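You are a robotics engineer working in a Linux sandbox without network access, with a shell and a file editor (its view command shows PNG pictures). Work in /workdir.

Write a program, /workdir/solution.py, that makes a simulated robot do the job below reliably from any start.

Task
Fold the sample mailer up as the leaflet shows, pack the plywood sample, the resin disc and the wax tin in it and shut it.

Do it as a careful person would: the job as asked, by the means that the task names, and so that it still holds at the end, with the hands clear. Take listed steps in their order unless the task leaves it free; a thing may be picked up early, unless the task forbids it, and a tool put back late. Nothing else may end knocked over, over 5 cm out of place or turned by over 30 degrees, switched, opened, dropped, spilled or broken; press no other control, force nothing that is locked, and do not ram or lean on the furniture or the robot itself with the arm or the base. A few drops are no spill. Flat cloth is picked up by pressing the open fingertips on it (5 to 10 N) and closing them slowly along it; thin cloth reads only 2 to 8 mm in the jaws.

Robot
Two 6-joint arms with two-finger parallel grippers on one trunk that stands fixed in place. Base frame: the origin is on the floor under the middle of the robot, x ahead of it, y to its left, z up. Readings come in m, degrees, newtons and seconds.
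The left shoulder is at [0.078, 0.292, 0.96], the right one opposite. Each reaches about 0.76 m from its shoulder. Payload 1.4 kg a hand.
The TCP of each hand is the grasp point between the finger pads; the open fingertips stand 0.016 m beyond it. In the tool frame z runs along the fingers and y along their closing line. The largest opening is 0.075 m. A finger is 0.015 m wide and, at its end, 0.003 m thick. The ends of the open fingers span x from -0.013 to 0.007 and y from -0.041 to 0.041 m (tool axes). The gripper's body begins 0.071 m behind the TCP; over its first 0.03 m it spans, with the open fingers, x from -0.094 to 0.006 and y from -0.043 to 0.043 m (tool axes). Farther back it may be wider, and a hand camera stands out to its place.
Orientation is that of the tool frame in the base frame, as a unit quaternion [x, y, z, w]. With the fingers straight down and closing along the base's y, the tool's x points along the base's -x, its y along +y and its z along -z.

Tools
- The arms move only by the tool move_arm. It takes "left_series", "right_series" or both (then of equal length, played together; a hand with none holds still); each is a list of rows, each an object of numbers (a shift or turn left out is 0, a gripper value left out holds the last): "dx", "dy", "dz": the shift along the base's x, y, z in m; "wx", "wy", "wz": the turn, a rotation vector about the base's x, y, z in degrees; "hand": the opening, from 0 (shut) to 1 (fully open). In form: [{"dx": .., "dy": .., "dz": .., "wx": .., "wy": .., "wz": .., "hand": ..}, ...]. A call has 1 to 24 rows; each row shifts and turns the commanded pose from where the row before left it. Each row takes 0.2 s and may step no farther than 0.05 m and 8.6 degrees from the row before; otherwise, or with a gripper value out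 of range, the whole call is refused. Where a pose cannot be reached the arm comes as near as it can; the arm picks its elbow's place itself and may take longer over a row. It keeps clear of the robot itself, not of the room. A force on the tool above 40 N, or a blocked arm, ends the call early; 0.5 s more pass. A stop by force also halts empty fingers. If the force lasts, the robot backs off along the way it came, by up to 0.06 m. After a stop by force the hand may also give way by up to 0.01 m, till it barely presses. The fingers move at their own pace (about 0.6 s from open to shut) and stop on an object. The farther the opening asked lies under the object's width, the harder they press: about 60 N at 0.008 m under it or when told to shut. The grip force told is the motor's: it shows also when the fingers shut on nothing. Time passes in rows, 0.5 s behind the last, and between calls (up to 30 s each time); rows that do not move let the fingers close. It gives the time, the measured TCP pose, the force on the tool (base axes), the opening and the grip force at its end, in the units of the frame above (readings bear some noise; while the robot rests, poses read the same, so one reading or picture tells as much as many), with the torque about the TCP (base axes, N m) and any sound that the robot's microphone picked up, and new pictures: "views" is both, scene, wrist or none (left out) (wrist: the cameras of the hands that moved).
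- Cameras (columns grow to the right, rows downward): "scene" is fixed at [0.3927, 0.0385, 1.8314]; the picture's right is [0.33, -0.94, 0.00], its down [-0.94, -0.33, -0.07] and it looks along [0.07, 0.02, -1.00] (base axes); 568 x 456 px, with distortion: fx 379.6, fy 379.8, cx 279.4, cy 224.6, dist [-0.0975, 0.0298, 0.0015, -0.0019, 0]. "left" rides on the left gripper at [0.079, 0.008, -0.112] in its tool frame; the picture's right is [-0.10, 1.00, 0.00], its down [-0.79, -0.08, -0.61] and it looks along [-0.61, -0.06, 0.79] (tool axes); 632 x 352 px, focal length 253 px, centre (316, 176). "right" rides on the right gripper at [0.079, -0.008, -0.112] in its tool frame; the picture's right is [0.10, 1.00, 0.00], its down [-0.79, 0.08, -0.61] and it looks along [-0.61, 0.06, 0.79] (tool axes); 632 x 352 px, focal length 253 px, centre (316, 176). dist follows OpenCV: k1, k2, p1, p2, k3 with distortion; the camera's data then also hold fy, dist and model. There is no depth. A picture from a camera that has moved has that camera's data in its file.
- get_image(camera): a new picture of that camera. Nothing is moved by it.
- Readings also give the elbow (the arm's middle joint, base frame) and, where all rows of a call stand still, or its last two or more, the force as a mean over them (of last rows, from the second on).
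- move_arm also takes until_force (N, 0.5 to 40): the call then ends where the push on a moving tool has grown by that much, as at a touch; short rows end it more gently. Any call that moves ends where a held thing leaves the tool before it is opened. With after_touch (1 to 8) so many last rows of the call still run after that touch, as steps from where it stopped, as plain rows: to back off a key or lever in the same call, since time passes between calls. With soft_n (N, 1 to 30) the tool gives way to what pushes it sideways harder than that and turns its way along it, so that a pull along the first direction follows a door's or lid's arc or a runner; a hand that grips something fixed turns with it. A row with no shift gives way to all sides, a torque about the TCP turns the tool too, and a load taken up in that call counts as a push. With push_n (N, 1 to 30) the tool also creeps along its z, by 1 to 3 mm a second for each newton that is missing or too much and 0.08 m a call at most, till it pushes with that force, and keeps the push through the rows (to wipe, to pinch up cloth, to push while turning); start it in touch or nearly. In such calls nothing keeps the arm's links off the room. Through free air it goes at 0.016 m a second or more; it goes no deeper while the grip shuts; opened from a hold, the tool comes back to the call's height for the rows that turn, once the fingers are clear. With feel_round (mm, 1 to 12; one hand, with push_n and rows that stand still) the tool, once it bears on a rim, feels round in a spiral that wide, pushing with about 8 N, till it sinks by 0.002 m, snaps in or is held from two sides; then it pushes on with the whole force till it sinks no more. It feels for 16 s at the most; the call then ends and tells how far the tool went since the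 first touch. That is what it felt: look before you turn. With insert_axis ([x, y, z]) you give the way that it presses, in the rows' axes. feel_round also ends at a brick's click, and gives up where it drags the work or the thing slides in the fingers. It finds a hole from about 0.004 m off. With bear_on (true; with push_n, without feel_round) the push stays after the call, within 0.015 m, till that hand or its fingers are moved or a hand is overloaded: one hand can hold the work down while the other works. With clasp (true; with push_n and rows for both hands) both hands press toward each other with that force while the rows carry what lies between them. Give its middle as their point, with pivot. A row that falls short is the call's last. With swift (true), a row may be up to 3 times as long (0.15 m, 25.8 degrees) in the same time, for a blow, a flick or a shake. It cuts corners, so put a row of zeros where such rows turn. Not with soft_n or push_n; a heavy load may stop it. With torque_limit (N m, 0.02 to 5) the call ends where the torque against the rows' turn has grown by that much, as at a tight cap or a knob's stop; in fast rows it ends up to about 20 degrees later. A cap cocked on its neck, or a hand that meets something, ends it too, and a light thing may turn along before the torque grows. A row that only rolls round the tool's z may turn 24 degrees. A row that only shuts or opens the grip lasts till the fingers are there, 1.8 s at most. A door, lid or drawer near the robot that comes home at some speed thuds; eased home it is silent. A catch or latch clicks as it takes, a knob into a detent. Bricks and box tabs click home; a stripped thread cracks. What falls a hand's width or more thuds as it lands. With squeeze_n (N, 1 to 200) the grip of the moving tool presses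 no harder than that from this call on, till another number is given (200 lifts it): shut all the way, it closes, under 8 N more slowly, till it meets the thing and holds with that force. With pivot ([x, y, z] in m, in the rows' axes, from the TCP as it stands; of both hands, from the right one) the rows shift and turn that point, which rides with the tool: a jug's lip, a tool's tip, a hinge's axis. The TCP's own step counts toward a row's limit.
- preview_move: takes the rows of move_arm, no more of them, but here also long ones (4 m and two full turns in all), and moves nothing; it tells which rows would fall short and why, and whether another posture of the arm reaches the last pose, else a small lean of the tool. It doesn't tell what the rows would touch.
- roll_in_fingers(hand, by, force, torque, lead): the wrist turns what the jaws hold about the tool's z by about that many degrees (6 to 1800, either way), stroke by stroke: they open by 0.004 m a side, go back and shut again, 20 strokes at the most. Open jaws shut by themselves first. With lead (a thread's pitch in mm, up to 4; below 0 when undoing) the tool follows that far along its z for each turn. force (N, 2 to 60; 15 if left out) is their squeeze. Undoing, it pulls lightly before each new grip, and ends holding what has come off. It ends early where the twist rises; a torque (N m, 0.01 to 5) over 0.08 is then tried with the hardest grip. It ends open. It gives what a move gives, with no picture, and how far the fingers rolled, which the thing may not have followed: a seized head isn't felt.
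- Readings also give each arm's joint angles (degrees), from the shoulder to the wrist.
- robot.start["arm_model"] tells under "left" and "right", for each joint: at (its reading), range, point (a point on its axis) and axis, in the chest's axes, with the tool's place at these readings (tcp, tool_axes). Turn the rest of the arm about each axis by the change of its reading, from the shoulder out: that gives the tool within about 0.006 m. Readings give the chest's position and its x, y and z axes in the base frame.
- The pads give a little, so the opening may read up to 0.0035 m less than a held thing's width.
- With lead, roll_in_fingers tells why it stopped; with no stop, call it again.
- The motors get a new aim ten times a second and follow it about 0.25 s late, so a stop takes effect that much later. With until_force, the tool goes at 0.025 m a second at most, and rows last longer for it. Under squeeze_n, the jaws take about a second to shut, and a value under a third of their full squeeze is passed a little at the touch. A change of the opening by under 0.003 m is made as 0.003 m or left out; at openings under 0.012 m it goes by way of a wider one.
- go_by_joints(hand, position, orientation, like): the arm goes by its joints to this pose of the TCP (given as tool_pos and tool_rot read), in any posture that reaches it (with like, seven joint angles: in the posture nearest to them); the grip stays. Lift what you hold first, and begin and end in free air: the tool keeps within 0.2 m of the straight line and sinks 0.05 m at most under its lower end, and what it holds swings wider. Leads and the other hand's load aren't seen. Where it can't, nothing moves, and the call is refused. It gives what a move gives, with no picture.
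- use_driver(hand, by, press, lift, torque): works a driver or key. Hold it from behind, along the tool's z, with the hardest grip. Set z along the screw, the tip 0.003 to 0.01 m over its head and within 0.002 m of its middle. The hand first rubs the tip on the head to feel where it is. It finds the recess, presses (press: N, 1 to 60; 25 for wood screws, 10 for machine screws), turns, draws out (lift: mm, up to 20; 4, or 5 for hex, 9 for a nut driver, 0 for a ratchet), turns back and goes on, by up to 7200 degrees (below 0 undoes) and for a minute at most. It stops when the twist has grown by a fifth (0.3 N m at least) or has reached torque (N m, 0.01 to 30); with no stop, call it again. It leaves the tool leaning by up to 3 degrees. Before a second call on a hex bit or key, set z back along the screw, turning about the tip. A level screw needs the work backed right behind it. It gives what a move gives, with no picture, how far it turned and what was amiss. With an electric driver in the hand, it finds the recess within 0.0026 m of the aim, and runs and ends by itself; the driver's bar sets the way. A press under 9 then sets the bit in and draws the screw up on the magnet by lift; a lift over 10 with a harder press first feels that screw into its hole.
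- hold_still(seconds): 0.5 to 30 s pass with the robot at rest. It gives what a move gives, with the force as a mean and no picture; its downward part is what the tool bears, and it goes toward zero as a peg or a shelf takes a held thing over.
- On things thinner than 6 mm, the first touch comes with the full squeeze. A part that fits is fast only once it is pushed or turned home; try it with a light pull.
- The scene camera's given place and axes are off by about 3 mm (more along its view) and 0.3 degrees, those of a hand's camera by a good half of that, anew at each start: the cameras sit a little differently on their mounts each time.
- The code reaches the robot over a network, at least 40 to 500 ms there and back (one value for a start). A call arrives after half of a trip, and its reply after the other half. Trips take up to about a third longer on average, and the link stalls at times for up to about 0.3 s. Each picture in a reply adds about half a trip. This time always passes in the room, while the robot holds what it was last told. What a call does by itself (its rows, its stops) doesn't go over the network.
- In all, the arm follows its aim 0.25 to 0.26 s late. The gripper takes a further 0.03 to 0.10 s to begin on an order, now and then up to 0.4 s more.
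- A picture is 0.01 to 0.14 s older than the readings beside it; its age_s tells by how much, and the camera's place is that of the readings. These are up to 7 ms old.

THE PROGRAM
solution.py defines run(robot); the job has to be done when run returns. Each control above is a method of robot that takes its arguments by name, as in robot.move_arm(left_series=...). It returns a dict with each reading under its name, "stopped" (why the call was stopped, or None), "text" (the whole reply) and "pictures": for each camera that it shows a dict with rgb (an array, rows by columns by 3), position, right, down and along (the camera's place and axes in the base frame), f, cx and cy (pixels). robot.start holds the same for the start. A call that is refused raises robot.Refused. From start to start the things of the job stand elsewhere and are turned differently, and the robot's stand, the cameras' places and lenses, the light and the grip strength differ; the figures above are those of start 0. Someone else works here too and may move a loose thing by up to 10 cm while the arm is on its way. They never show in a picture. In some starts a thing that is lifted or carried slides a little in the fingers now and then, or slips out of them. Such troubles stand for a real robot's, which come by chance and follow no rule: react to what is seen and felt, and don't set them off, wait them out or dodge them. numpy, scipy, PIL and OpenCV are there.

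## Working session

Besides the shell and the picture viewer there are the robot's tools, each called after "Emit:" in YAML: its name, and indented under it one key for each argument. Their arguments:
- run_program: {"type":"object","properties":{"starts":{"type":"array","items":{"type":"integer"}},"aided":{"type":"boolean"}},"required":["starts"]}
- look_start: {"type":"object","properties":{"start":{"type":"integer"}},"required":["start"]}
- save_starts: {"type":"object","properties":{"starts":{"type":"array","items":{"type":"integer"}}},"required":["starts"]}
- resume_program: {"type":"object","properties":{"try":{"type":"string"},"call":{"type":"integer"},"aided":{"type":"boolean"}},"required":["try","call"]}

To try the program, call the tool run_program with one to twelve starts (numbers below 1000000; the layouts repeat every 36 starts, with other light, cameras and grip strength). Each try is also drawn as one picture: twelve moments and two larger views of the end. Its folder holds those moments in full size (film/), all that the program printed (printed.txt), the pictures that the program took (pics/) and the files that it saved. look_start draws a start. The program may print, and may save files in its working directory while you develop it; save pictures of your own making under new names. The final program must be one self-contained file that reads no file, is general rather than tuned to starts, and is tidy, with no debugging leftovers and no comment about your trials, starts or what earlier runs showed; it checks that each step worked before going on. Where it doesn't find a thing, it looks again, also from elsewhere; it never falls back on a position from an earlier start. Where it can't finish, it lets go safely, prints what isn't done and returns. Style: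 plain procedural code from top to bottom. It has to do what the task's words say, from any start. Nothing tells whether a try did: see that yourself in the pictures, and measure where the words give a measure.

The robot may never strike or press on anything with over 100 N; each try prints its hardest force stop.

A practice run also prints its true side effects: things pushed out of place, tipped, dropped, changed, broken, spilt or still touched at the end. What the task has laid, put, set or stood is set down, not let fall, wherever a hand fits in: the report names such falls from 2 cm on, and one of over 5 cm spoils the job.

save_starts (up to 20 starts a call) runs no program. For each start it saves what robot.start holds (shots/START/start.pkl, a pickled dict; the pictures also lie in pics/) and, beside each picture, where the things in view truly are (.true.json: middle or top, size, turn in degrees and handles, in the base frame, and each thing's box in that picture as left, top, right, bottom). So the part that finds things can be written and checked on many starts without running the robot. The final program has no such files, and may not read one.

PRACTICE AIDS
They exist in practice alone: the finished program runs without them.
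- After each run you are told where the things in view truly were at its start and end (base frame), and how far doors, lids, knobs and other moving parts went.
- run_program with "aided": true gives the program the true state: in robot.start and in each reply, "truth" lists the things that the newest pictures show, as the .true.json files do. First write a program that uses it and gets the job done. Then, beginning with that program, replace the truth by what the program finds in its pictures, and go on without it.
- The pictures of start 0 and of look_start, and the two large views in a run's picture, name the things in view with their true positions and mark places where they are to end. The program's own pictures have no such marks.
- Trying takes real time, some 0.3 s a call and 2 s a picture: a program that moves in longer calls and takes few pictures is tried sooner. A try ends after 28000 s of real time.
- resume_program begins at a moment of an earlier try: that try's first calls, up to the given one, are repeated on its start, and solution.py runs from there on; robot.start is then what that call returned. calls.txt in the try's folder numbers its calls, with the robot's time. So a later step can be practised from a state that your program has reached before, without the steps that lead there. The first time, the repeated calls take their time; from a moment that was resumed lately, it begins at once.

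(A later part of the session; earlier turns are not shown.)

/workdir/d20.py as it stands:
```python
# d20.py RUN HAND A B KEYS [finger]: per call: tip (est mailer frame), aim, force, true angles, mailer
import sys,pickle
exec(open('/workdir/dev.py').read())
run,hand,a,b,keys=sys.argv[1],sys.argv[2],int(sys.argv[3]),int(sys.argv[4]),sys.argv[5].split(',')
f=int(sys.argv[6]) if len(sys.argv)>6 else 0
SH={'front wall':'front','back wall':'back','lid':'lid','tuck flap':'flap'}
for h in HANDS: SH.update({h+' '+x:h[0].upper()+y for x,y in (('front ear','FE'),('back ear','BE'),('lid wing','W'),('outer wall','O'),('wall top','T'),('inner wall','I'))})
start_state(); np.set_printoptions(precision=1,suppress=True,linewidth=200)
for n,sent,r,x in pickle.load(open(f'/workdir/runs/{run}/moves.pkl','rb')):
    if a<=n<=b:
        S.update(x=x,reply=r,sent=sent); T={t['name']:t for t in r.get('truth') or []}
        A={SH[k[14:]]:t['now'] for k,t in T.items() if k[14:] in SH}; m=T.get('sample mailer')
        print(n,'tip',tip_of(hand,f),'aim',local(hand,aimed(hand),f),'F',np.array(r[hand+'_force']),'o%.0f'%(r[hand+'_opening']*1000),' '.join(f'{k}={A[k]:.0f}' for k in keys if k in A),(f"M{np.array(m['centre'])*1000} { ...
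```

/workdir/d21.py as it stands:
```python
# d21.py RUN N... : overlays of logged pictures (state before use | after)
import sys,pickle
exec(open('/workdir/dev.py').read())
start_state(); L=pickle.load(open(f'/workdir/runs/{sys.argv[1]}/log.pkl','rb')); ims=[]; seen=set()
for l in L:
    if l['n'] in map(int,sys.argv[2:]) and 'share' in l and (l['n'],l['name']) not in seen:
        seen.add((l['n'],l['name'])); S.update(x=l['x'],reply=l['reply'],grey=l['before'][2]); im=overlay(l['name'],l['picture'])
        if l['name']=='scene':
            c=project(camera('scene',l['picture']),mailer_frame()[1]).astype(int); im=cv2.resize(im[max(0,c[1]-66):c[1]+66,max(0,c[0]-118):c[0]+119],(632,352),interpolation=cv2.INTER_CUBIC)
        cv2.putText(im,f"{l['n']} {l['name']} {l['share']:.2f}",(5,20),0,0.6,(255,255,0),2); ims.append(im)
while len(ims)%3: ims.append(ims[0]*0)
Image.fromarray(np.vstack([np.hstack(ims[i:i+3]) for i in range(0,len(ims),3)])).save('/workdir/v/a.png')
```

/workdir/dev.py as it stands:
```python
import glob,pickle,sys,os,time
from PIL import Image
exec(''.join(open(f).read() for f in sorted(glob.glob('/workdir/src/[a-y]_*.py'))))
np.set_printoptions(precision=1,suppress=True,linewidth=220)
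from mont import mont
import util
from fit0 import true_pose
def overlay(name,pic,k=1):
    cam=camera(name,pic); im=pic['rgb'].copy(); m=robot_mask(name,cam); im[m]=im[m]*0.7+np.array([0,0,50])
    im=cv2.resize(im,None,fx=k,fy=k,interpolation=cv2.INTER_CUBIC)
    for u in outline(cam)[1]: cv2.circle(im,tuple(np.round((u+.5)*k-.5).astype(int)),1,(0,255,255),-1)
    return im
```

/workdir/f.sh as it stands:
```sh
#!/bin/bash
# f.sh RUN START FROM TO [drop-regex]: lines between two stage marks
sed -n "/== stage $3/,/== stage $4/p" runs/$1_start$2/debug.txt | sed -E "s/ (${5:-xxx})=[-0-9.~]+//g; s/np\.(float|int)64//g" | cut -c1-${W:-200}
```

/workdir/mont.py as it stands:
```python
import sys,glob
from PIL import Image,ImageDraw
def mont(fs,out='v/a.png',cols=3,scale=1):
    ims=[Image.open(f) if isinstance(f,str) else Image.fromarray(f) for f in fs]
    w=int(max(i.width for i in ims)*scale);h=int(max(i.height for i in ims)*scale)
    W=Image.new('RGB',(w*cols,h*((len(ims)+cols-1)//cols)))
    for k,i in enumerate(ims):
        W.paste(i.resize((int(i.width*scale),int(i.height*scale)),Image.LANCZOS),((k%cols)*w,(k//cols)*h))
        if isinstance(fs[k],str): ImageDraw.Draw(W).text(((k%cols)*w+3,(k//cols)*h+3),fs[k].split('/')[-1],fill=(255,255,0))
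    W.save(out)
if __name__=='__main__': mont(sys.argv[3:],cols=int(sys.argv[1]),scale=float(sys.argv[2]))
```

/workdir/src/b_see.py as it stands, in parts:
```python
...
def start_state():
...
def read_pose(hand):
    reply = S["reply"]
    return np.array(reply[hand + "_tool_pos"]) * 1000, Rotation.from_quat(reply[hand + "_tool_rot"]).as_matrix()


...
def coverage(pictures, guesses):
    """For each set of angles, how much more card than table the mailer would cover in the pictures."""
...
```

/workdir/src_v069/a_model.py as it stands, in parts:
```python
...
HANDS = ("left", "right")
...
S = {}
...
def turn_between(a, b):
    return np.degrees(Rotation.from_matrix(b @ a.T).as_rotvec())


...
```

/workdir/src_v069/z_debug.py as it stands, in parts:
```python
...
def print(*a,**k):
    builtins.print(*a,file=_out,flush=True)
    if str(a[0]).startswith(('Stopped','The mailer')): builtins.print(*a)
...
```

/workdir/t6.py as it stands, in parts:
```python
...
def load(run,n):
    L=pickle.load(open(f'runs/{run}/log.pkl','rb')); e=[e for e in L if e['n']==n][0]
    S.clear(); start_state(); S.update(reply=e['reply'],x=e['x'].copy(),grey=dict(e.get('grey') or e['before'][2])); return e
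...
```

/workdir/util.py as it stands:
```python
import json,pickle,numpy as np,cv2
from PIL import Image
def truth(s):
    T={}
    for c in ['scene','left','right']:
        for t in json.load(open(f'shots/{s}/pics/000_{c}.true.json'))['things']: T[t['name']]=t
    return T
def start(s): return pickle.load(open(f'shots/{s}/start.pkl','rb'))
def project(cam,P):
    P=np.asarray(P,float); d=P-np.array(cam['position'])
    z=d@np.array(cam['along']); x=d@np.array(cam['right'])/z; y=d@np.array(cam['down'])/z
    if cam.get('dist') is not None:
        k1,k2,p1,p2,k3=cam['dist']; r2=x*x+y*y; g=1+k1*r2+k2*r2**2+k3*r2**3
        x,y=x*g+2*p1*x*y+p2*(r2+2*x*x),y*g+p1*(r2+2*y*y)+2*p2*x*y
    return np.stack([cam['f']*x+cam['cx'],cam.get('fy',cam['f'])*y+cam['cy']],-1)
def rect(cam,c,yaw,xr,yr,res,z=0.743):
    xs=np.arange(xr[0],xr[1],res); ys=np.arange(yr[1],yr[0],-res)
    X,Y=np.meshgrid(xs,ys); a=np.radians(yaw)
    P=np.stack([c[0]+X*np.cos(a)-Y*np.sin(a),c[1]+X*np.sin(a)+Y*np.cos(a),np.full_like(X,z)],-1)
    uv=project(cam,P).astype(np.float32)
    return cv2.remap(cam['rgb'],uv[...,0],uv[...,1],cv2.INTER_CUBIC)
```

```bash
cd /workdir; cp -r src src_v070; cut -c1-210 runs/070_start71/debug.txt | sed -E 's/np\.(float|int)64//g' | grep -v "^   pic" | head -70
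```

```text
    == stage 0
    edge 360.0
#19 15s/27 surveyed  M[571. 182. 741.] 110 t0
   est  [577.1 183.4 110.1] 
   true ply [ 702. -190.  749.] y-7 t0 res [ 579. -193.  748.] y-15 t0 wax [532. 460. 749.] y81 t0 | est ply [ 693. -207.  -74.] res [ 586. -190.    0.] wax [537. 461.   0.]
#21 19s/31 see resin disc 0.78 [ 587. -186.    0.] was [ 586. -190.    0.] grasp 72 31  M[571. 182. 741.] 110 t0
#25 25s/38 lifted resin disc at 7.6 R [-348.   114.3   36. ] F[ 5.2  1.  -1.2] o43  M[571. 182. 741.] 110 t0
#35 37s/53 parked resin disc [ 425. -410.   90.] R [-505.6  345.3   58.8] F[-1.4  1.7 -2.4] o64  M[571. 182. 741.] 110 t0
#37 40s/57 see plywood sample 0.86 [ 702. -186.   -8.] was [ 693. -207.  -74.] grasp 16 40  M[571. 182. 741.] 110 t0
#42 50s/68 see plywood sample 0.87 [ 586.8 -203.    -6. ] was [ 583.8 -207.    -8. ] grasp 82 31  M[571. 182. 741.] 110 t0
#46 56s/74 lifted plywood sample at 8.5 R [-366.2  124.1   36.4] F[ 4.1 -0.7 -2.6] o45  M[571. 182. 741.] 110 t0
#56 68s/89 parked plywood sample [ 545. -410.   90.] R [-546.2  232.9   58.8] F[ 2.5 -0.5 -3. ] o66  M[571. 182. 741.] 110 t0
#69 81s/112 left planned [583.4 106.  157.3] est [580.   92.7 152.3]  M[577.  89. 742.] 152 t0
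#83 97s/135 left planned [ 500.8  -18.  -164.1] est [ 500.3  -28.4 -175.6]  M[498. -33. 742.] -176 t0
#92 107s/150 left planned [ 482.9 -113.  -152. ] est [ 492.1 -105.8 -157.2]  M[ 490. -110.  742.] -157 t0
#105 121s/170 left planned [ 401.8 -154.4 -122.4] est [ 404.5 -164.8 -127.7]  M[ 401. -169.  742.] -128 t0
#116 136s/186 right planned [ 391.9 -160.6 -119.5] est [ 394.4 -155.8 -121.5]  M[ 389. -163.  742.] -122 t0
#127 148s/201 right planned [ 414.6 -145.9 -108.2] est [ 422.2 -149.1 -108.5]  M[ 416. -156.  742.] -109 t0
#138 162s/219 left planned [ 401.7 -150.   -95.9] est [ 398.  -151.4  -95.9]  M[ 392. -157.  742.] -97 t0
#147 170s/229 left planned [ 394.2 -152.   -93.6] est [ 394.9 -152.2  -94.1]  M[ 389. -158.  742.] -95 t0
#157 182s/243 right planned [ 388.8 -142.7  -95.6] est [ 390.6 -143.3  -96.3]  M[ 384. -150.  742.] -97 t0
#167 195s/258 left planned [ 386.8 -143.9  -94. ] est [ 387.5 -143.9  -94.6]  M[ 381. -150.  742.] -95 t0
#175 202s/268 left planned [ 385.5 -150.9  -92.5] est [ 387.3 -146.9  -94.2]  M[ 381. -153.  742.] -95 t0
#189 218s/286 right planned [ 389.2 -154.2  -96.1] est [ 388.5 -150.7  -94.9] LBE=0.3 M[ 380. -160.  742.] -96 t0
#201 229s/299 right planned [ 390.2 -158.   -96.8] est [ 388.4 -155.3  -95.4]  M[ 379. -165.  742.] -96 t0
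    TROUBLE the hands cannot get at the blank
    edge 360.0
#225 251s/332 surveyed  M[ 379. -165.  742.] -96 t0
   est  [ 388.8 -156.4  -95.1] 
   true ply [ 535. -417.  749.] y-90 t0 res [ 413. -419.  748.] y-43 t0 wax [532. 460. 749.] y81 t0 | est ply [ 549. -403.  -89.] res [ 429. -408.    0.] wax [531. 470.   0.]
#237 263s/347 right planned [ 391.7 -153.4  -92.6] est [ 391.5 -154.5  -93.6]  M[ 381. -164.  742.] -95 t0
#247 273s/359 right planned [ 385.4 -145.1  -95.1] est [ 386.5 -147.3  -95.3]  M[ 377. -157.  742.] -96 t0
#258 284s/372 right planned [ 389.4 -144.3  -92.9] est [ 390.3 -146.   -93. ]  M[ 380. -155.  742.] -94 t0
#268 296s/386 left planned [ 386.6 -146.8  -90.6] est [ 386.7 -146.6  -91.1]  M[ 377. -156.  742.] -92 t0
    TROUBLE the hands cannot get at the blank
Stopped because the hands cannot get at the blank. Not done: laying out the blank; creasing the front and back walls; standing them up; folding in the left ears; folding in the right ears; locking the side wall
```

```bash
cd /workdir && W=230 ./f.sh 070 53 7 9 'L[OTI]|R[OTI]|[LR][FB]E'; grep -c . runs/070_start63/debug.txt; grep -nE "TROUBLE|== stage|checkpoint" runs/070_start63/debug.txt
```

```text
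    == stage 7
#712 810s/1360 front gripped R [ 48.9 -48.2  34.4] F[-2.8 -3.1 22.9] o2 front=89.9 back=89.4 lid=-1.4 LW=13.7 RW=-1.3 M[423.   7. 741.] -88 t0
#714 813s/1368 behind L [124.5  78.2 103.6] F[-5.8 -1.1  0.6] o0 front=89.9 back=89.4 lid=-1.4 LW=13.7 RW=-1.3 M[423.   7. 742.] -88 t0
#724 827s/1408 pinched L [ 59.6  41.9 103.6] F[1.2 0.  0.2] o13 front=90.0 lid=0.8 flap=0.6 LW=161.5 M[423.   7. 742.] -88 t0
#728 831s/1425 check left wing front=89.9 back=89.8 LW=92.8 RW=-1.2 M[423.   7. 742.] -88 t0
   est  [423.2   6.5 -87.8] front=89~0 back=88~0 lid=3~1 LW=95~8
#744 846s/1454 front gripped L [ 48.9 -51.4  34.2] F[-3.7  2.8 26.1] o2 front=89.7 back=89.9 LW=92.7 RW=-1.2 M[420.   7. 742.] -87 t0
#746 849s/1463 behind R [123.5  78.6 105.4] F[-1.6  0.9 -1.4] o0 front=89.7 back=89.9 LW=92.7 RW=-1.2 M[420.   7. 742.] -87 t0
#756 863s/1507 pinched R [ 59.1  40.5 105.7] F[-0.5 -1.1  0. ] o13 front=89.7 lid=1.1 flap=0.6 LW=92.7 RW=162.1 M[421.   7. 742.] -87 t0
   pic 760 scene 0.0
   pic 760 scene 0.0
    rival [0.0, (0.9946524064171123)] [0.0, (0.9946524064171123)] 1
   pic 760 scene 0.0
   pic 760 right 0.0
   pic 760 scene 0.0
   pic 760 right 0.0
    rival [0.0, 0.0] [0.0, 0.0] 56
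    sought [ 816.  -28. -114.] [0. 0.] near [420.1   5.7 -87.2] [ 0.  99.5]
#760 867s/1523 check right wing front=89.7 back=89.7 lid=0.4 LW=92.7 RW=93.1 M[421.   7. 742.] -87 t0
   est  [420.1   5.7 -87.2] front=89~0 back=89~0 lid=3~1 LW=91~2 RW=94~8
    TROUBLE the mailer does not look as it should
#778 889s/1566 front gripped R [ 49.9 -49.1  33.9] F[-0.9 -2.1 22.7] o2 front=90.1 back=89.7 lid=0.4 LW=92.7 RW=93.1 M[420.   7. 741.] -87 t0
#780 892s/1574 behind L [123.2  78.   94.7] F[5.1 0.9 0. ] o0 front=90.2 back=89.7 lid=0.4 LW=92.7 RW=93.1 M[420.   7. 741.] -87 t0
#790 909s/1620 pinched L [57.3 42.9 96.4] F[0.6 1.1 1.8] o13 front=90.2 lid=1.0 flap=0.6 LW=162.4 RW=93.1 M[421.   7. 741.] -87 t0
#794 913s/1635 check left wing front=90.2 back=89.5 lid=0.7 LW=97.3 RW=93.0 M[421.   7. 742.] -87 t0
   est  [420.8   6.8 -87.4] front=89~0 back=89~0 lid=2~1 LW=95~8 RW=95~5
#809 928s/1665 front gripped L [ 48.6 -47.1  26.8] F[-4.3  3.8 24.7] o2 front=89.8 back=89.5 lid=0.7 LW=97.2 RW=93.0 M[421.   7. 742.] -88 t0
#811 931s/1672 behind R [125.2  75.7 101.9] F[ 8.  -1.2 -1.1] o0 front=89.8 back=89.5 lid=0.7 LW=97.2 RW=93.0 M[421.   7. 742.] -88 t0
#821 950s/1715 pinched R [ 59.4  41.8 102.8] F[ 1.2 -0.7  0.9] o13 front=89.8 lid=0.4 flap=0.6 LW=97.2 RW=161.7 M[421.   6. 742.] -88 t0
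   pic 825 scene 0.0
   pic 825 scene 0.0
    rival [0.0, (0.9505494505494505)] [0.0, (1.0)] -70
   pic 825 scene 0.0
   pic 825 right 0.0
   pic 825 scene 0.0
   pic 825 right 0.0
    rival [0.0, 0.0] [0.0, 0.0] -11
    sought [ 816.  -24. -114.] [0. 0.] near [420.2   5.3 -87.9] [ 0.  95.1]
#825 954s/1729 check right wing front=89.8 back=89.6 LW=97.2 RW=96.7 M[421.   6. 742.] -88 t0
   est  [420.2   5.3 -87.9] front=89~0 back=89~0 lid=2~1 LW=96~2 RW=94~8
    TROUBLE the mailer does not look as it should
Stopped because the mailer does not look as it should. Not done: folding the wings and the flap; shutting the lid.
272
1:    == stage 0
30:   checkpoint 183
31:    == stage 1
50:   checkpoint 280
51:    == stage 2
112:    TROUBLE the mailer does not stay where the hands can work on it
142:   checkpoint 783
143:    == stage 3
157:   checkpoint 841
158:    == stage 4
167:   checkpoint 882
168:    == stage 5
216:   checkpoint 1070
217:    == stage 6
245:   checkpoint 1160
246:    == stage 7
262:   checkpoint 1249
263:    == stage 8
271:   checkpoint 1281
```

```bash
cd /workdir && sed -n 51,142p runs/070_start63/debug.txt | sed -E 's/np\.(float|int)64//g; s/ (L[OTI]|R[OTI]|[LR][FB]E)=[-0-9.~]+//g' | cut -c1-190 | head -75; cat > t15.py <<'E'
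exec(open('/workdir/dev.py').read())
start_state()
for run,n,c in (('070_start53',728,'left wing'),('070_start53',760,'right wing')):
    L=pickle.load(open(f'/workdir/runs/{run}/log.pkl','rb'))
    ls=[l for l in L if l['n']==n and 'share' in l][:2]
    pics={l['name']:l['picture'] for l in ls}
    S.update(x=ls[1]['x'].copy(),grey=ls[0]['before'][2],reply=ls[0]['reply'])
    for k,p in pics.items():
        sc=coverage({k:p},[{}]+[{c:a} for a in range(0,111,10)]); print(n,k,sc[1:]-sc[0])
E
python3 t15.py; python3 d21.py 070_start53 728 760
```

```text
    == stage 2
#303 320s/474 check front front=30.2 LW=30.0 M[392.  -3. 742.] -98 t0
   est  [376.3  -5.7 -99.1] front=30~0 back=44~0 LW=30~1
#326 343s/509 check front front=30.2 LW=29.9 M[395.  -6. 741.] -101 t0
   est  [ 379.6   -8.5 -101.4] front=30~0 back=43~0 LW=31~1
#350 366s/545 check front front=30.2 LW=29.9 M[397.  -7. 742.] -102 t0
   est  [ 381.2   -9.8 -102.5] front=30~0 back=43~0 LW=31~1
#373 389s/576 check front front=30.2 LW=29.9 M[400.  -8. 742.] -103 t0
   est  [ 383.2  -11.1 -103.9] front=30~0 back=43~0 LW=31~1
   pic 379 right 0.65
#403 425s/633 held L [ 35.  -27.6  32.8] F[-9.4  5.4 15.9] o0 front=114.8 back=38.7 M[403.  -8. 741.] -105 t0
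#408 429s/643 check front front=67.3 back=38.7 RW=0.3 M[404.  -8. 742.] -105 t0
   est  [ 386.9  -11.3 -105.5] front=68~1 back=42~0 LW=31~1
#441 459s/677 front gripped R [ 72.1 -85.9  24.6] F[-2.9 -1.7  2.7] o0 front=59.5 back=38.5 RW=0.3 M[404.  -8. 741.] -105 t0
   pic 448 right 0.58
   pic 448 right 0.65
    rival [(0.7828054298642534), (0.5781990521327014)] [(1.0), (0.6509433962264151)] 1428
#448 465s/687 check front front=59.7 back=38.5 RW=0.3 M[415.  -6. 741.] -102 t0
   est  [ 398.9   -9.2 -103. ] front=59~1 back=42~0 LW=31~1
#459 478s/704 front gripped R [ 72.7 -94.9  48. ] F[-4.4 -3.4  3.8] o0 front=49.0 back=38.2 RW=0.3 M[407.  -7. 742.] -106 t0
   pic 466 right 0.61
   pic 466 right 0.66
    rival [(0.9778761061946902), (0.6113989637305699)] [(0.9823008849557522), (0.6581632653061225)] 828
#466 483s/714 check front front=53.7 back=38.2 RW=0.3 M[406.  -7. 742.] -105 t0
   est  [ 390.9  -11.1 -105.5] front=52~1 back=42~0 LW=31~1
   pic 472 right 0.56
   pic 474 right 0.57
#496 517s/766 held L [ 35.7 -29.5  34.5] F[-8.   5.9 14. ] o0 front=116.1 back=38.2 M[408.  -7. 741.] -105 t0
#501 521s/776 check front front=68.4 back=38.2 RW=0.3 M[408.  -7. 742.] -105 t0
   est  [ 391.6  -11.1 -106. ] front=68~1 back=42~0 LW=31~1
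#534 551s/809 front gripped R [ 73.1 -86.5  25.5] F[ 0.3 -0.3  1.7] o0 front=54.7 back=38.1 RW=0.3 M[410.  -7. 742.] -104 t0
   pic 541 scene 0.68
   pic 541 right 0.57
    guess {'front': 60} 1174
   pic 541 right 0.64
#541 557s/818 check front front=54.7 back=38.1 RW=0.3 M[410.  -7. 742.] -104 t0
   est  [ 393.9  -10.7 -105. ] front=55~1 back=42~0 LW=31~1
#574 588s/851 front gripped R [ 72.9 -93.5  24.6] F[-0.5  0.3  0.9] o0 front=54.6 back=38.0 RW=0.3 M[406.  -7. 741.] -106 t0
   pic 581 right 0.63
   pic 581 right 0.68
    rival [(1.0044444444444445), (0.6261682242990654)] [(1.0), (0.6792452830188679)] 299
#581 594s/860 check front front=55.1 back=37.9 RW=0.3 M[411.  -5. 741.] -105 t0
   est  [ 395.8   -9.1 -105.5] front=54~1 back=42~0 LW=31~1
#606 618s/885 front gripped R [ 73.7 -93.8  33.1] F[-0.8 -0.5  3.3] o0 front=54.6 back=37.8 RW=0.3 M[408.  -5. 742.] -106 t0
   pic 613 right 0.63
   pic 613 right 0.65
    rival [(1.0043859649122806), (0.6292682926829268)] [(0.986784140969163), (0.6519607843137255)] 163
#613 624s/893 check front front=54.6 back=37.8 RW=0.3 M[408.  -5. 742.] -106 t0
   est  [ 391.3   -9.4 -107.1] front=55~0 back=42~0 LW=31~1
#646 655s/923 front gripped R [ 73.1 -94.   25.4] F[-0.7 -1.2  0.2] o0 front=54.6 back=37.8 RW=0.3 M[408.  -5. 742.] -106 t0
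   pic 653 right 0.64
   pic 653 right 0.64
    rival [(1.0043859649122806), (0.6386138613861386)] [(0.9867256637168141), (0.6407766990291263)] 80
#653 660s/932 check front front=54.6 back=37.8 RW=0.3 M[408.  -5. 742.] -106 t0
   est  [ 391.1   -9.5 -107.1] front=55~0 back=42~0 LW=31~1
#686 691s/962 front gripped R [ 73.4 -94.   25.4] F[ 0.  -0.7  0.4] o0 front=54.6 back=37.7 RW=0.3 M[406.  -5. 741.] -107 t0
   pic 693 right 0.64
   pic 693 right 0.65
    rival [(1.0), (0.6442307692307693)] [(0.9647577092511013), (0.6490384615384616)] -156
#693 697s/971 check front front=54.6 back=37.7 RW=0.3 M[406.  -5. 741.] -107 t0
   est  [ 389.5   -9.6 -107.7] front=55~0 back=41~0 LW=31~1
    TROUBLE the mailer does not stay where the hands can work on it
#705 713s/989 front gripped R [ 45.7 -54.1  45.7] F[ 1.8 -3.9 16.4] o3 front=81.9 back=37.6 RW=0.3 M[407.  -6. 741.] -107 t0
   pic 712 scene 0.0
   pic 712 right 0.0
    guess {'front': 80} 4654
   pic 712 right 0.52
   pic 712 scene 0.51
   pic 712 right 0.0
    guess {'front': 100} 7030
   pic 712 right 0.5
    sought [393.   -1.1 -89.9] [74.8 50. ] near [393.2  -1.8 -89.7] [76.4 51.8]
#712 719s/1003 check front front=68.5 back=39.0 RW=0.3 M[403.   6. 754.] -89 t16
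   est  [393.2  -1.8 -89.7] front=83~1 back=41~0 LW=31~1
   pic 716 left 0.61
728 scene [0. 0. 0. 0. 0. 0. 0. 0. 0. 0. 0. 0.]
728 left [-2524.5 -2077.2 -1418.6  -661.    -55.9   -55.9   -45.1   -45.1    -2.      0.      0.      0. ]
760 scene [0. 0. 0. 0. 0. 0. 0. 0. 0. 0. 0. 0.]
760 right [-2847.5 -2283.8 -1516.7  -674.    -17.3   -17.3   -10.8   -10.8   -10.8   -10.8     0.      0. ]
```

View /workdir/v/a.png

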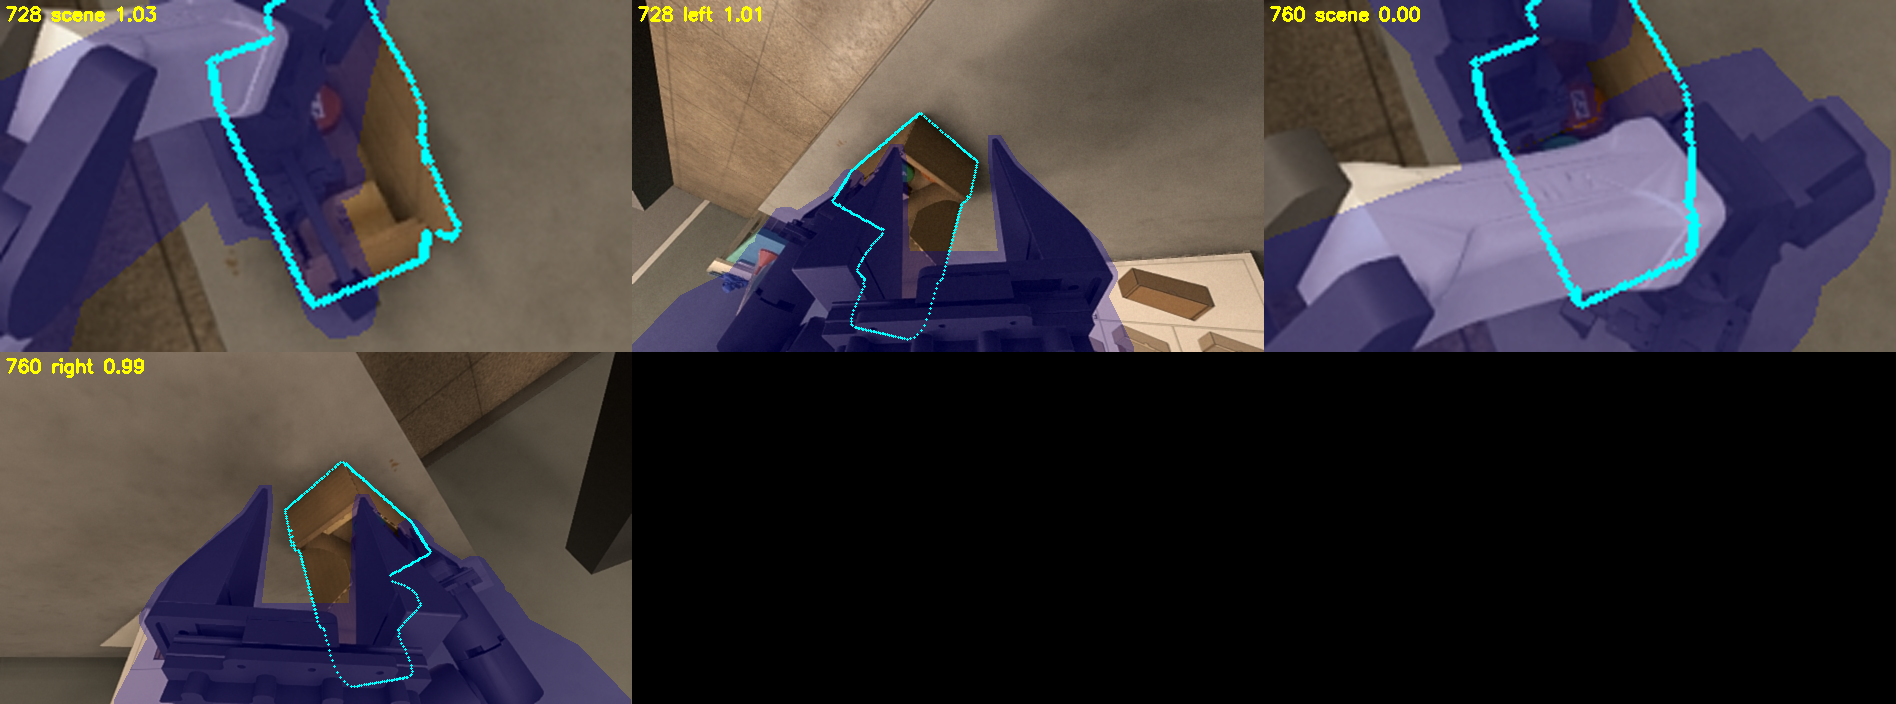

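```bash
cd /workdir && python3 d20.py 070_start63 right 286 303 front,back | cut -c1-150; echo; python3 d20.py 070_start63 left 286 303 front,back | cut -c1-150; echo; python3 d20.py 070_start63 right 414 446 front,back | cut -c1-150 | awk 'NR<8||NR>24'; sed -n 28,50p runs/070_start63/debug.txt | sed -E 's/np\.(float|int)64//g' | cut -c1-190
```

```text
286 tip [203.1 -88.2  19.9] aim [190. -60.   7.] F [-0.9 -0.7  1.1] o0 front=30 M[329.   5. 741.] -95 t0
287 tip [203.1 -88.3  19.8] aim [190. -60.   7.] F [-0.7 -1.1  0.5] o0 front=30 M[329.   5. 741.] -95 t0
288 tip [203.1 -88.3  19.8] aim [190. -60.   7.] F [-1.7 -0.4  0.4] o0 front=30 M[329.   5. 741.] -95 t0
289 tip [203.3 -88.   17.5] aim [190.  -60.    4.5] F [-2.4  0.   2.1] o0 front=30 M[329.   5. 741.] -95 t0
290 tip [203.9 -88.3  16. ] aim [190.  -60.    2.5] F [0.  0.2 1.3] o0 front=30 M[329.   5. 741.] -95 t0
291 tip [204.  -89.2  13.5] aim [190.  -60.    0.3] F [0.2 0.5 1. ] o0 front=30 M[329.   5. 741.] -95 t0
292 tip [204.5 -89.1  11.5] aim [190.  -60.   -2.1] F [-2.4  1.1  1. ] o0 front=30 M[329.   5. 741.] -95 t0
293 tip [204.4 -88.8   9.3] aim [190.  -60.   -4.4] F [-2.   0.7  1.6] o0 front=30 M[329.   5. 741.] -95 t0
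294 tip [204.2 -88.6   7.2] aim [190.  -60.   -6.5] F [-2.4  0.5  2.4] o0 front=30 M[329.   5. 741.] -95 t0
295 tip [204.4 -88.7   5.1] aim [190.  -60.   -8.4] F [-1.4  1.6  3. ] o0 front=30 M[329.   5. 741.] -95 t0
296 tip [204.6 -88.9   3.8] aim [190.  -60.  -10.1] F [-2.7  0.   4.5] o0 front=30 M[329.   5. 741.] -95 t0
297 tip [204.6 -88.9   3.6] aim [190.  -60.  -11.2] F [-1.4  0.3  5.5] o0 front=30 M[329.   5. 741.] -95 t0
298 tip [203.9 -89.7   3.8] aim [190.  -60.  -12.2] F [ 5.5 -1.7  7.3] o0 front=30 M[329.   5. 741.] -95 t0
299 tip [205.3   3.9   3.1] aim [190.   37.4 -14.2] F [-2.2  0.5  1.9] o0 front=30 M[392.  -3. 742.] -98 t0
300 tip [205.  -17.7  97.4] aim [190.    9.4  85.8] F [ 0.4 -0.2 -2.4] o0  M[392.  -3. 742.] -98 t0

286 tip [186.9 -60.1   5.3] aim [190.  -60.    5.1] F [-0.2 -0.2  2.2] o0 front=30 M[329.   5. 741.] -95 t0
287 tip [186.6 -60.1   3.8] aim [190.  -60.    3.1] F [-0.1  0.6 -0.2] o0 front=30 M[329.   5. 741.] -95 t0
288 tip [186.6 -60.    2.9] aim [190.  -60.    0.4] F [ 0.9  0.3 10.5] o0 front=30 M[329.   5. 741.] -95 t0
289 tip [186.6 -60.2   3.1] aim [190.  -60.    0.4] F [ 1.9  0.2 10.7] o0 front=30 M[329.   5. 741.] -95 t0
290 tip [186.6 -60.2   3.1] aim [190.  -60.    0.4] F [ 1.   0.1 10.2] o0 front=30 M[329.   5. 741.] -95 t0
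291 tip [186.6 -60.2   3.1] aim [190.  -60.    0.4] F [1.8 0.8 8.8] o0 front=30 M[329.   5. 741.] -95 t0
292 tip [186.6 -60.2   3.1] aim [190.  -60.    0.4] F [ 1.4  0.6 10.1] o0 front=30 M[329.   5. 741.] -95 t0
293 tip [186.5 -60.2   3.1] aim [190.  -60.    0.4] F [ 1.3 -0.2  9.2] o0 front=30 M[329.   5. 741.] -95 t0
294 tip [186.5 -60.2   3.1] aim [190.  -60.    0.4] F [2.2 1.1 9.1] o0 front=30 M[329.   5. 741.] -95 t0
295 tip [186.5 -60.2   3.1] aim [190.  -60.    0.4] F [0.5 0.1 9.3] o0 front=30 M[329.   5. 741.] -95 t0
296 tip [186.5 -60.2   3.1] aim [190.  -60.    0.4] F [2.4 1.3 9.6] o0 front=30 M[329.   5. 741.] -95 t0
297 tip [186.5 -60.2   3.1] aim [190.  -60.    0.4] F [1.6 0.8 9.1] o0 front=30 M[329.   5. 741.] -95 t0
298 tip [186.4 -60.2   3.1] aim [190.  -60.    0.4] F [ 1.5  0.5 10.4] o0 front=30 M[329.   5. 741.] -95 t0
299 tip [187.1  24.5   2.5] aim [190.   37.4  -1.6] F [-4.9  0.9  4.9] o0 front=30 M[392.  -3. 742.] -98 t0
300 tip [185.3   7.8  98.3] aim [190.    9.4  98.4] F [ 0.2  0.1 -1.9] o0  M[392.  -3. 742.] -98 t0

414 tip [ 75.  -89.8  54.5] aim [ 48.  -63.1  38. ] F [-1.2  0.7  6.5] o36 front=62 back=38 M[404.  -8. 741.] -105 t0
415 tip [ 73.3 -88.   52.8] aim [ 48.  -63.1  38. ] F [-1.3 -0.4  0.7] o0 front=60 back=38 M[404.  -8. 741.] -105 t0
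416 tip [ 72.3 -87.6  51.5] aim [ 48.  -63.1  37. ] F [-0.3 -0.6  0.9] o0 front=60 back=38 M[404.  -8. 741.] -105 t0
417 tip [ 72.2 -87.   49.6] aim [ 48.  -63.1  36. ] F [-0.2 -1.1  2. ] o0 front=60 back=38 M[404.  -8. 741.] -105 t0
418 tip [ 72.2 -86.3  48.2] aim [ 48.  -63.1  35. ] F [-0.7 -0.5  0.9] o0 front=60 back=38 M[404.  -8. 741.] -105 t0
419 tip [ 72.  -86.4  47.5] aim [ 48.  -63.1  34. ] F [-0.1  0.1  1. ] o0 front=60 back=38 M[404.  -8. 741.] -105 t0
420 tip [ 71.8 -86.4  46.7] aim [ 48.  -63.1  33. ] F [-1.4 -1.2  0.7] o0 front=60 back=38 M[404.  -8. 741.] -105 t0
438 tip [ 71.7 -86.7  28.5] aim [ 48.  -63.1  15. ] F [ 0.1 -0.5  1.2] o0 front=60 back=38 M[404.  -8. 741.] -105 t0
439 tip [ 72.  -86.3  27.4] aim [ 48.  -63.1  14. ] F [-0.2  0.5  1. ] o0 front=60 back=38 M[404.  -8. 741.] -105 t0
440 tip [ 71.8 -86.3  25.4] aim [ 48.  -63.1  13. ] F [-1.7 -1.3  0.6] o0 front=60 back=38 M[404.  -8. 741.] -105 t0
441 tip [ 72.1 -85.9  24.6] aim [ 48.  -63.1  12. ] F [-2.9 -1.7  2.7] o0 front=60 back=38 M[404.  -8. 741.] -105 t0
442 tip [  89.7 -113.1   35.5] aim [ 72.1 -85.9  24.6] F [ 0.7  0.3 -2.9] o0 front=60 back=38 M[404.  -9. 741.] -104 t0
443 tip [  91.  -113.4   45.8] aim [ 72.1 -85.9  35.7] F [-0.1  2.  -2.1] o0 front=60 back=38 M[404.  -9. 741.] -104 t0
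444 tip [  90.9 -112.9   46.9] aim [ 72.1 -85.9  35.7] F [ 0.4  0.8 -0.8] o30 front=60 back=38 M[415.  -6. 741.] -102 t0
445 tip [  89.5 -114.   100.6] aim [ 72.1 -85.9  90.7] F [ 1.5  1.6 -1.9] o30 front=60 back=38 M[415.  -6. 741.] -102 t0
446 tip [184.1 -76.7 141.2] aim [165. -50. 130.] F [-3.7  0.6 -1.2] o36 front=60 back=38 M[415.  -6. 741.] -102 t0
   est  [314.4  11.6 -90.1] 
   true ply [ 400. -402.  749.] y-90 t0 res [ 278. -392.  748.] y-107 t0 wax [344. 405. 749.] y-28 t0 | est ply [ 380. -410.   90.] res [ 268. -400.    0.] wax [330. 410.  90.]
   checkpoint 183
    == stage 1
   !! 184 ['right hand out of reach, approached as far as the arm can: row 2 (row 2: joint 4 at its end (1 is at the shoulder); short by 0.013 m and 0.0 degrees)']
   pic 189 right 0.0
#215 221s/317 push 22 touch 0.7 level 0.4 L [128.1 163.2   2.9] F[-4.3  9.5  8.3] o60 LW=1.6 RBE=0.4 RW=0.3 M[327.  10. 742.] -90 t0
#217 224s/321 up L [101.5 161.5  34.1] F[ 0.2  0.8 -1. ] o60 LW=13.7 RBE=0.4 RW=0.4 M[327.  10. 742.] -90 t0
#219 226s/325 free L [143.7 161.8  44.7] F[ 5.  -2.3 -2.6] o60 LW=13.7 RBE=0.4 RW=0.4 M[327.  10. 742.] -90 t0
   est  [314.6  14.  -90.4] LW=11~1
#229 235s/339 push 23 touch 0.6 level 0.2 L [126.  162.5   2.4] F[-4.3  9.1  8.2] o60 LW=15.8 RBE=0.4 RW=0.4 M[327.  10. 742.] -90 t0
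#231 238s/345 up L [106.1 163.7  34.5] F[ 2.5  0.3 -1.5] o60 lid=0.9 LW=59.0 RBE=0.4 RW=0.4 M[327.  10. 742.] -90 t0
#233 240s/349 free L [144.3 162.7  42.3] F[-2.4  1.5 -1.2] o60 lid=1.4 LW=29.9 RBE=0.4 RW=0.4 M[327.  10. 742.] -90 t0
   est  [314.8  14.6 -90.4] LW=28~1
#249 257s/376 wedged L [ 87.4 161.7   1.4] F[-3.5  1.9  1. ] o0 lid=0.8 LW=51.7 M[327.  10. 742.] -90 t0
#251 264s/388 lifted L [ 79.9  13.4 198.8] F[3.5 3.1 1.1] o0 front=70.9 back=7.9 lid=3.3 LW=31.2 RBE=0.4 M[298.   7. 786.] -92 t71
#258 271s/404 check front front=29.4 LW=30.1 LO=0.3 RBE=0.4 RO=0.4 M[325.   4. 742.] -94 t0
   est  [310.4   7.  -94.6] front=23~2 LW=29~1
#271 284s/422 wedged L [ 87.9 164.5   2.2] F[ 2.7  3.  -1.7] o0 front=29.4 back=0.3 LW=51.6 RBE=0.4 RW=0.4 RO=0.4 M[326.   5. 741.] -94 t0
#273 291s/434 lifted L [ 82.9  58.  110.6] F[ 4.1  2.3 -2. ] o0 front=29.5 back=86.5 lid=6.9 LW=32.2 RBE=0.4 RW=0.4 RO=0.4 M[328.   4. 741.] -95 t0
#280 297s/444 check back front=29.5 back=43.5 lid=1.0 LW=30.2 RBE=0.4 RW=0.3 RO=0.4 M[329.   5. 741.] -95 t0
   est  [313.3   5.7 -96.1] front=29~1 back=44~0 LW=31~1
   checkpoint 280
```

```bash
cd /workdir && cat > d24.py <<'E'
# d24.py RUN [A B]: read minus sent, per hand; without a range only the spans of calls with a big offset at no load
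import sys,pickle
exec(open('/workdir/dev.py').read())
for run in [a for a in sys.argv[1:] if '_' in a]:
    rng=[int(a) for a in sys.argv[1:] if a.isdigit()]; spans={h:[] for h in HANDS}
    for n,sent,r,x in pickle.load(open(f'/workdir/runs/{run}/moves.pkl','rb')):
        S.update(reply=r); out=[]
        for h in HANDS:
            p,t=read_pose(h); d=p-sent[h][0]; w=turn_between(sent[h][1],t); out+=[h[0],d,w]
            if np.linalg.norm(d)>12 and np.linalg.norm(r[h+'_force'])<4: spans[h].append((n,round(np.linalg.norm(d))))
        extra=[x for x in r['text'].split('\n') if x and not x.startswith(('left_','right_','time','chest','stops so far'))]
        if rng and rng[0]<=n<=rng[1]: print(n,*out,r['stopped'],[e[:330] for e in extra])
    if not rng: print(run,{h:(len(v),v[:3],v[-1:]) for h,v in spans.items() if v})
E
python3 d24.py 070_start63 183 192; python3 d24.py $(ls runs | grep -E "^0(69|70)_start")
```

```text
184 l [-143.4  211.2   99. ] [ 27.5   6.  -71.1] r [ 62.6 -28.7 -29.3] [-21.9  20.5  -5.7] None ['right hand out of reach, approached as far as the arm can: row 2 (row 2: joint 4 at its end (1 is at the shoulder); short by 0.013 m and 0.0 degrees)', "left joints allow a turn about the tool's z of: [30.0, -220.0]", "right joints allow a turn about the tool's z of: [120.0, -120.0]"]
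188 l [-0.1  0.   0. ] [0. 0. 0.] r [-26.8 -13.5  10.2] [-4.2  6.   1.2] None ["right joints allow a turn about the tool's z of: [120.0, -120.0]"]
192 l [-0.1  0.   0. ] [0. 0. 0.] r [-26.8 -14.   11.7] [-4.1  5.7  1.6] None ["right joints allow a turn about the tool's z of: [120.0, -120.0]"]
069_start37 {'left': (2, [(102, 15), (103, 14)], [(103, 14)])}
069_start38 {'left': (1, [(114, 14)], [(114, 14)])}
069_start40 {'left': (1, [(116, 15)], [(116, 15)])}
069_start42 {'left': (4, [(102, 16), (103, 16), (181, 20)], [(359, 12)]), 'right': (1, [(474, 13)], [(474, 13)])}
069_start44 {'left': (3, [(198, 15), (199, 15), (517, 13)], [(517, 13)]), 'right': (1, [(769, 13)], [(769, 13)])}
069_start46 {'left': (3, [(59, 13), (149, 14), (412, 12)], [(412, 12)])}
069_start49 {'left': (2, [(194, 16), (374, 14)], [(374, 14)]), 'right': (3, [(474, 13), (514, 15), (562, 29)], [(562, 29)])}
069_start50 {'left': (3, [(123, 15), (124, 15), (383, 15)], [(383, 15)]), 'right': (1, [(77, 14)], [(77, 14)])}
069_start53 {'left': (5, [(446, 15), (458, 17), (459, 16)], [(485, 12)])}
069_start55 {'left': (3, [(148, 14), (149, 14), (237, 19)], [(237, 19)])}
069_start63 {}
069_start71 {'left': (7, [(118, 13), (211, 15), (292, 14)], [(902, 12)]), 'right': (11, [(834, 326), (849, 31), (853, 31)], [(861, 24)])}
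070_start22 {'left': (1, [(106, 15)], [(106, 15)]), 'right': (1, [(490, 13)], [(490, 13)])}
070_start23 {'left': (2, [(130, 13), (214, 18)], [(214, 18)])}
070_start25 {'right': (1, [(486, 13)], [(486, 13)])}
070_start26 {'right': (2, [(20, 13), (745, 13)], [(745, 13)])}
070_start28 {'left': (1, [(413, 13)], [(413, 13)]), 'right': (1, [(775, 15)], [(775, 15)])}
070_start29 {}
070_start31 {'left': (2, [(146, 15), (147, 15)], [(147, 15)]), 'right': (2, [(72, 14), (509, 14)], [(509, 14)])}
070_start32 {'left': (2, [(104, 14), (602, 72)], [(602, 72)]), 'right': (1, [(750, 15)], [(750, 15)])}
070_start42 {'left': (1, [(366, 14)], [(366, 14)]), 'right': (1, [(466, 13)], [(466, 13)])}
070_start53 {'left': (4, [(116, 13), (276, 18), (451, 14)], [(452, 13)]), 'right': (1, [(99, 12)], [(99, 12)])}
070_start63 {'left': (6, [(113, 14), (114, 18), (116, 20)], [(910, 12)]), 'right': (290, [(184, 75), (188, 32), (192, 32)], [(694, 35)])}
070_start71 {'left': (1, [(77, 13)], [(77, 13)])}
```

```bash
cd /workdir && python3 - <<'E'
import pickle,numpy as np
exec(open('/workdir/dev.py').read())
M=pickle.load(open('/workdir/runs/070_start63/moves.pkl','rb'))
for n,sent,r,x in M:
    if 174<=n<=192:
        S.update(reply=r)
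        print(n,'sent R',sent['right'][0],'read',read_pose('right')[0],'| sent L',sent['left'][0],'read',read_pose('left')[0], r['right_joint angles'])
print([m for m in M if m[0]==184][0][2]['text'])
E
sed -n 183,188p runs/070_start63/calls.txt | cut -c1-900; grep -h "out of reach" runs/0{67,69,70}_start*/debug.txt | cut -c1-230 | head -30
```

```text
174 sent R [ 433.  -127.3  757.2] read [ 434.  -127.9  759.4] | sent L [304.5 389.9 956.4] read [306.8 391.8 958.3] [25.4, 60.2, 0.0, 66.3, 59.7, 92.0, 0.7]
175 sent R [ 433.  -127.3  755.2] read [ 434.  -127.8  757.2] | sent L [304.5 389.9 956.4] read [306.7 391.8 958.3] [25.5, 60.5, 0.0, 66.3, 59.5, 92.0, 0.7]
176 sent R [ 433.  -127.3  753.4] read [ 433.4 -127.3  755. ] | sent L [304.5 389.9 956.4] read [306.7 391.8 958.3] [25.6, 60.6, 0.0, 66.6, 59.1, 92.0, 0.8]
177 sent R [ 433.  -127.3  751.6] read [ 433.4 -127.5  754. ] | sent L [304.5 389.9 956.4] read [306.7 391.8 958.3] [25.5, 60.8, 0.0, 66.6, 59.0, 92.0, 0.8]
178 sent R [ 433.1 -127.3  750. ] read [ 433.3 -127.5  753.8] | sent L [304.5 389.9 956.4] read [306.7 391.8 958.3] [25.5, 60.8, 0.0, 66.6, 59.0, 92.0, 0.8]
179 sent R [ 433.1 -127.3  749. ] read [ 433.5 -128.   753.6] | sent L [304.5 389.9 956.4] read [306.7 391.8 958.3] [25.5, 60.7, 0.0, 66.8, 58.7, 92.1, 0.8]
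180 sent R [ 463.2 -106.6  749.5] read [ 450.5 -115.1  755.9] | sent L [304.5 389.9 956.4] read [306.7 391.8 958.3] [26.1, 71.4, 0.0, 45.9, 72.3, 92.3, 1.2]
181 sent R [ 449.8 -115.5  816. ] read [ 455.7 -112.9  814.4] | sent L [304.5 389.9 956.4] read [306.7 391.8 958.3] [26.0, 66.8, 0.0, 41.0, 80.1, 92.2, 1.2]
184 sent R [412.5 -74.8 872. ] read [ 475.1 -103.5  842.7] | sent L [450.1 180.6 859.3] read [306.7 391.8 958.3] [26.1, 64.5, 0.0, 37.4, 79.8, 92.3, 1.0]
188 sent R [451.  -42.9 832.8] read [424.2 -56.4 843. ] | sent L [306.7 391.8 958.3] read [306.6 391.8 958.3] [30.9, 33.7, 0.0, 92.5, 34.3, 82.7, 0.9]
192 sent R [447.9 -41.7 767.5] read [421.1 -55.7 779.2] | sent L [306.7 391.8 958.3] read [306.6 391.8 958.3] [31.3, 39.9, 0.0, 98.5, 22.0, 82.8, 1.1]
time: 195.4
left_tool_pos: [0.3067, 0.3918, 0.9583]
left_tool_rot: [0.585, 0.806, 0.053, 0.08]
left_force: [0.6, -0.1, -0.3]
left_moment: [0.03, 0.02, 0.02]
left_opening: 0.0749
left_grip_force: 0.0
left_joint angles: [-12.7, -11.1, 0.0, 119.8, 60.7, 87.1, -84.4]
left_elbow: [0.03, 0.2931, 1.219]
right_tool_pos: [0.4751, -0.1035, 0.8427]
right_tool_rot: [-0.217, 0.976, -0.023, -0.01]
right_force: [1.9, 1.0, -2.9]
right_moment: [0.41, -0.88, -0.03]
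right_opening: 0.0
right_grip_force: 36.7
right_joint angles: [26.1, 64.5, 0.0, 37.4, 79.8, 92.3, 1.0]
right_elbow: [0.292, -0.1859, 1.073]
right hand out of reach, approached as far as the arm can: row 2 (row 2: joint 4 at its end (1 is at the shoulder); short by 0.013 m and 0.0 degrees)
left joints allow a turn about the tool's z of: [30.0, -220.0]
right joints allow a turn about the tool's z of: [120.0, -120.0]
chest position: [0.0001, -0.0002, 0.96]
chest axes: [[1.0, 0.0, 0.0], [0.0, 1.0, 0.0], [0.0, 0.0, 1.0]]
183 194.2 s get_image
184 195.4 s move_arm
185 195.5 s get_image
186 195.6 s get_image
187 195.8 s get_image
188 197.6 s move_arm
   !! 426 ["left hand out of reach, approached as far as the arm can: row 2 (row 2: the arm can't take that pose from this posture; short by 0.008 m and 0.0 degrees)"]
   !! 465 ['left hand out of reach, approached as far as the arm can: row 15 (row 15: the arm would meet the other arm; short by 0.016 m and 0.0 degrees)']
   !! 488 ['left hand out of reach, approached as far as the arm can: row 13 (row 13: the arm would meet the other arm; short by 0.017 m and 0.0 degrees)']
   !! 490 ['left hand out of reach, approached as far as the arm can: row 1 (row 1: the arm would meet the other arm; short by 0.026 m and 4.0 degrees)']
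    TROUBLE the wax tin lies out of reach
    TROUBLE the wax tin lies out of reach
Stopped because the wax tin lies out of reach. Not done: laying out the blank; creasing the front and back walls; standing them up; folding in the left ears; folding in the right ears; locking the side walls; packing the samples; 
   !! 830 ['left hand out of reach, approached as far as the arm can: row 9 (row 9: the arm would meet the other arm; short by 0.006 m and 7.0 degrees)', 'right hand out of reach, approached as far as the arm can: row 9 (row 9: th
   !! 834 ['left hand out of reach, approached as far as the arm can: row 1 (row 1: the arm would meet the other arm; short by 0.031 m and 0.0 degrees)', 'right hand out of reach, approached as far as the arm can: row 1 (row 1: th
   !! 839 ['left hand out of reach, approached as far as the arm can: row 1 (row 1: the arm would meet the other arm; short by 0.018 m and 0.0 degrees)', 'right hand out of reach, approached as far as the arm can: row 1 (row 1: th
   !! 861 ['right hand out of reach, approached as far as the arm can: row 7 (row 7: the arm would meet the other arm; short by 0.019 m and 0.0 degrees)']
   !! 20 ['right hand out of reach, approached as far as the arm can: row 5 (row 5: joint 6 at its end (1 is at the shoulder); short by 0.013 m and 0.0 degrees)']
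   !! 184 ['right hand out of reach, approached as far as the arm can: row 2 (row 2: joint 4 at its end (1 is at the shoulder); short by 0.013 m and 0.0 degrees)']
```

```bash
cd /workdir && python3 d24.py 070_start32 600 606 | cut -c1-330; python3 d24.py 069_start49 561 564 | cut -c1-330; python3 d24.py 070_start26 18 26 | cut -c1-330;  grep -h "!!" runs/070_start*/debug.txt | grep -v click | sed -E 's/[0-9]+//g' | cut -c1-120 | sort | uniq -c | sort -rn | head
```

```text
600 l [-1.2  1.2  2.8] [ 0.1 -0.2  0.3] r [-3.7 -3.5 -4.7] [-0.2 -0.3 -0. ] None ["left joints allow a turn about the tool's z of: [50.0, -180.0]"]
601 l [-2.7  2.3  0.9] [ 0.1 -0.1  0.2] r [-3.7 -3.6 -4.7] [-0.2 -0.3 -0. ] None ["left joints allow a turn about the tool's z of: [50.0, -190.0]"]
602 l [58.4 41.4  1.4] [ -0.3   1.8 -15.2] r [-3.7 -3.6 -4.7] [-0.2 -0.3 -0. ] stopped in row 8 (left hand): the held thing left the tool; the commanded pose is now the measured one ["left joints allow a turn about the tool's z of: [100.0, -140.0]", 'stopped in row 8 (left hand): the held thing left the tool; the commanded pose 
603 l [ 2.  -1.1  2. ] [-0.1 -0.1 -0.2] r [0.  0.  0.1] [0. 0. 0.] None ["left joints allow a turn about the tool's z of: [150.0, -100.0]"]
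606 l [ 1.5 -0.7  1.2] [-0.2  0.1 -0. ] r [0.  0.  0.1] [0. 0. 0.] None ["left joints allow a turn about the tool's z of: [150.0, -100.0]"]
561 l [2.6 1.3 0.6] [ 0.1 -0.2  0.1] r [-3.2  0.3 -0.8] [0.1 0.3 0.1] None ["right joints allow a turn about the tool's z of: [190.0, -50.0]"]
562 l [2.7 1.3 0.6] [ 0.1 -0.3  0.1] r [ 15.6 -24.4  -0.2] [-0.9  2.6  8.6] stopped in row 6 (right hand): the held thing left the tool; the commanded pose is now the measured one ["right joints allow a turn about the tool's z of: [140.0, -100.0]", 'stopped in row 6 (right hand): the held thing left the tool; the commanded pose 
563 l [-0.1  0.   0. ] [0. 0. 0.] r [-0.6  1.9  1.1] [0.1 0.1 0.2] None ["right joints allow a turn about the tool's z of: [110.0, -130.0]"]
20 l [-0.3  0.  -1.6] [-0.1  0.1  0.3] r [ 4.9 12.4  0.1] [-0.2  0.2 -0.5] None ['right hand out of reach, approached as far as the arm can: row 5 (row 5: joint 6 at its end (1 is at the shoulder); short by 0.013 m and 0.0 degrees)', "left joints allow a turn about the tool's z of: [0.0, -250.0]", "right joints allow a turn abou
24 l [0.1 0.  0.2] [0. 0. 0.] r [ 0.4 -0.4  0.7] [-0.1 -0.3 -0. ] None ["right joints allow a turn about the tool's z of: [210.0, -30.0]"]
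26 l [0.2 0.  0.2] [ 0.  -0.2 -0. ] r [-0.1 -0.3  1.3] [-0.1 -0.   0.3] None ["right joints allow a turn about the tool's z of: [110.0, -130.0]"]
      6    !!  ['the right forearm leant on something, up to  N']
      2    !!  ['stopped in row  (right hand): the held thing left the tool; the commanded pose is now the measured one']
      2    !!  ['stopped in row  (left hand): the held thing left the tool; the commanded pose is now the measured one']
      2    !!  ['right hand out of reach, approached as far as the arm can: row  (row : joint  at its end ( is at the shoulder);
```

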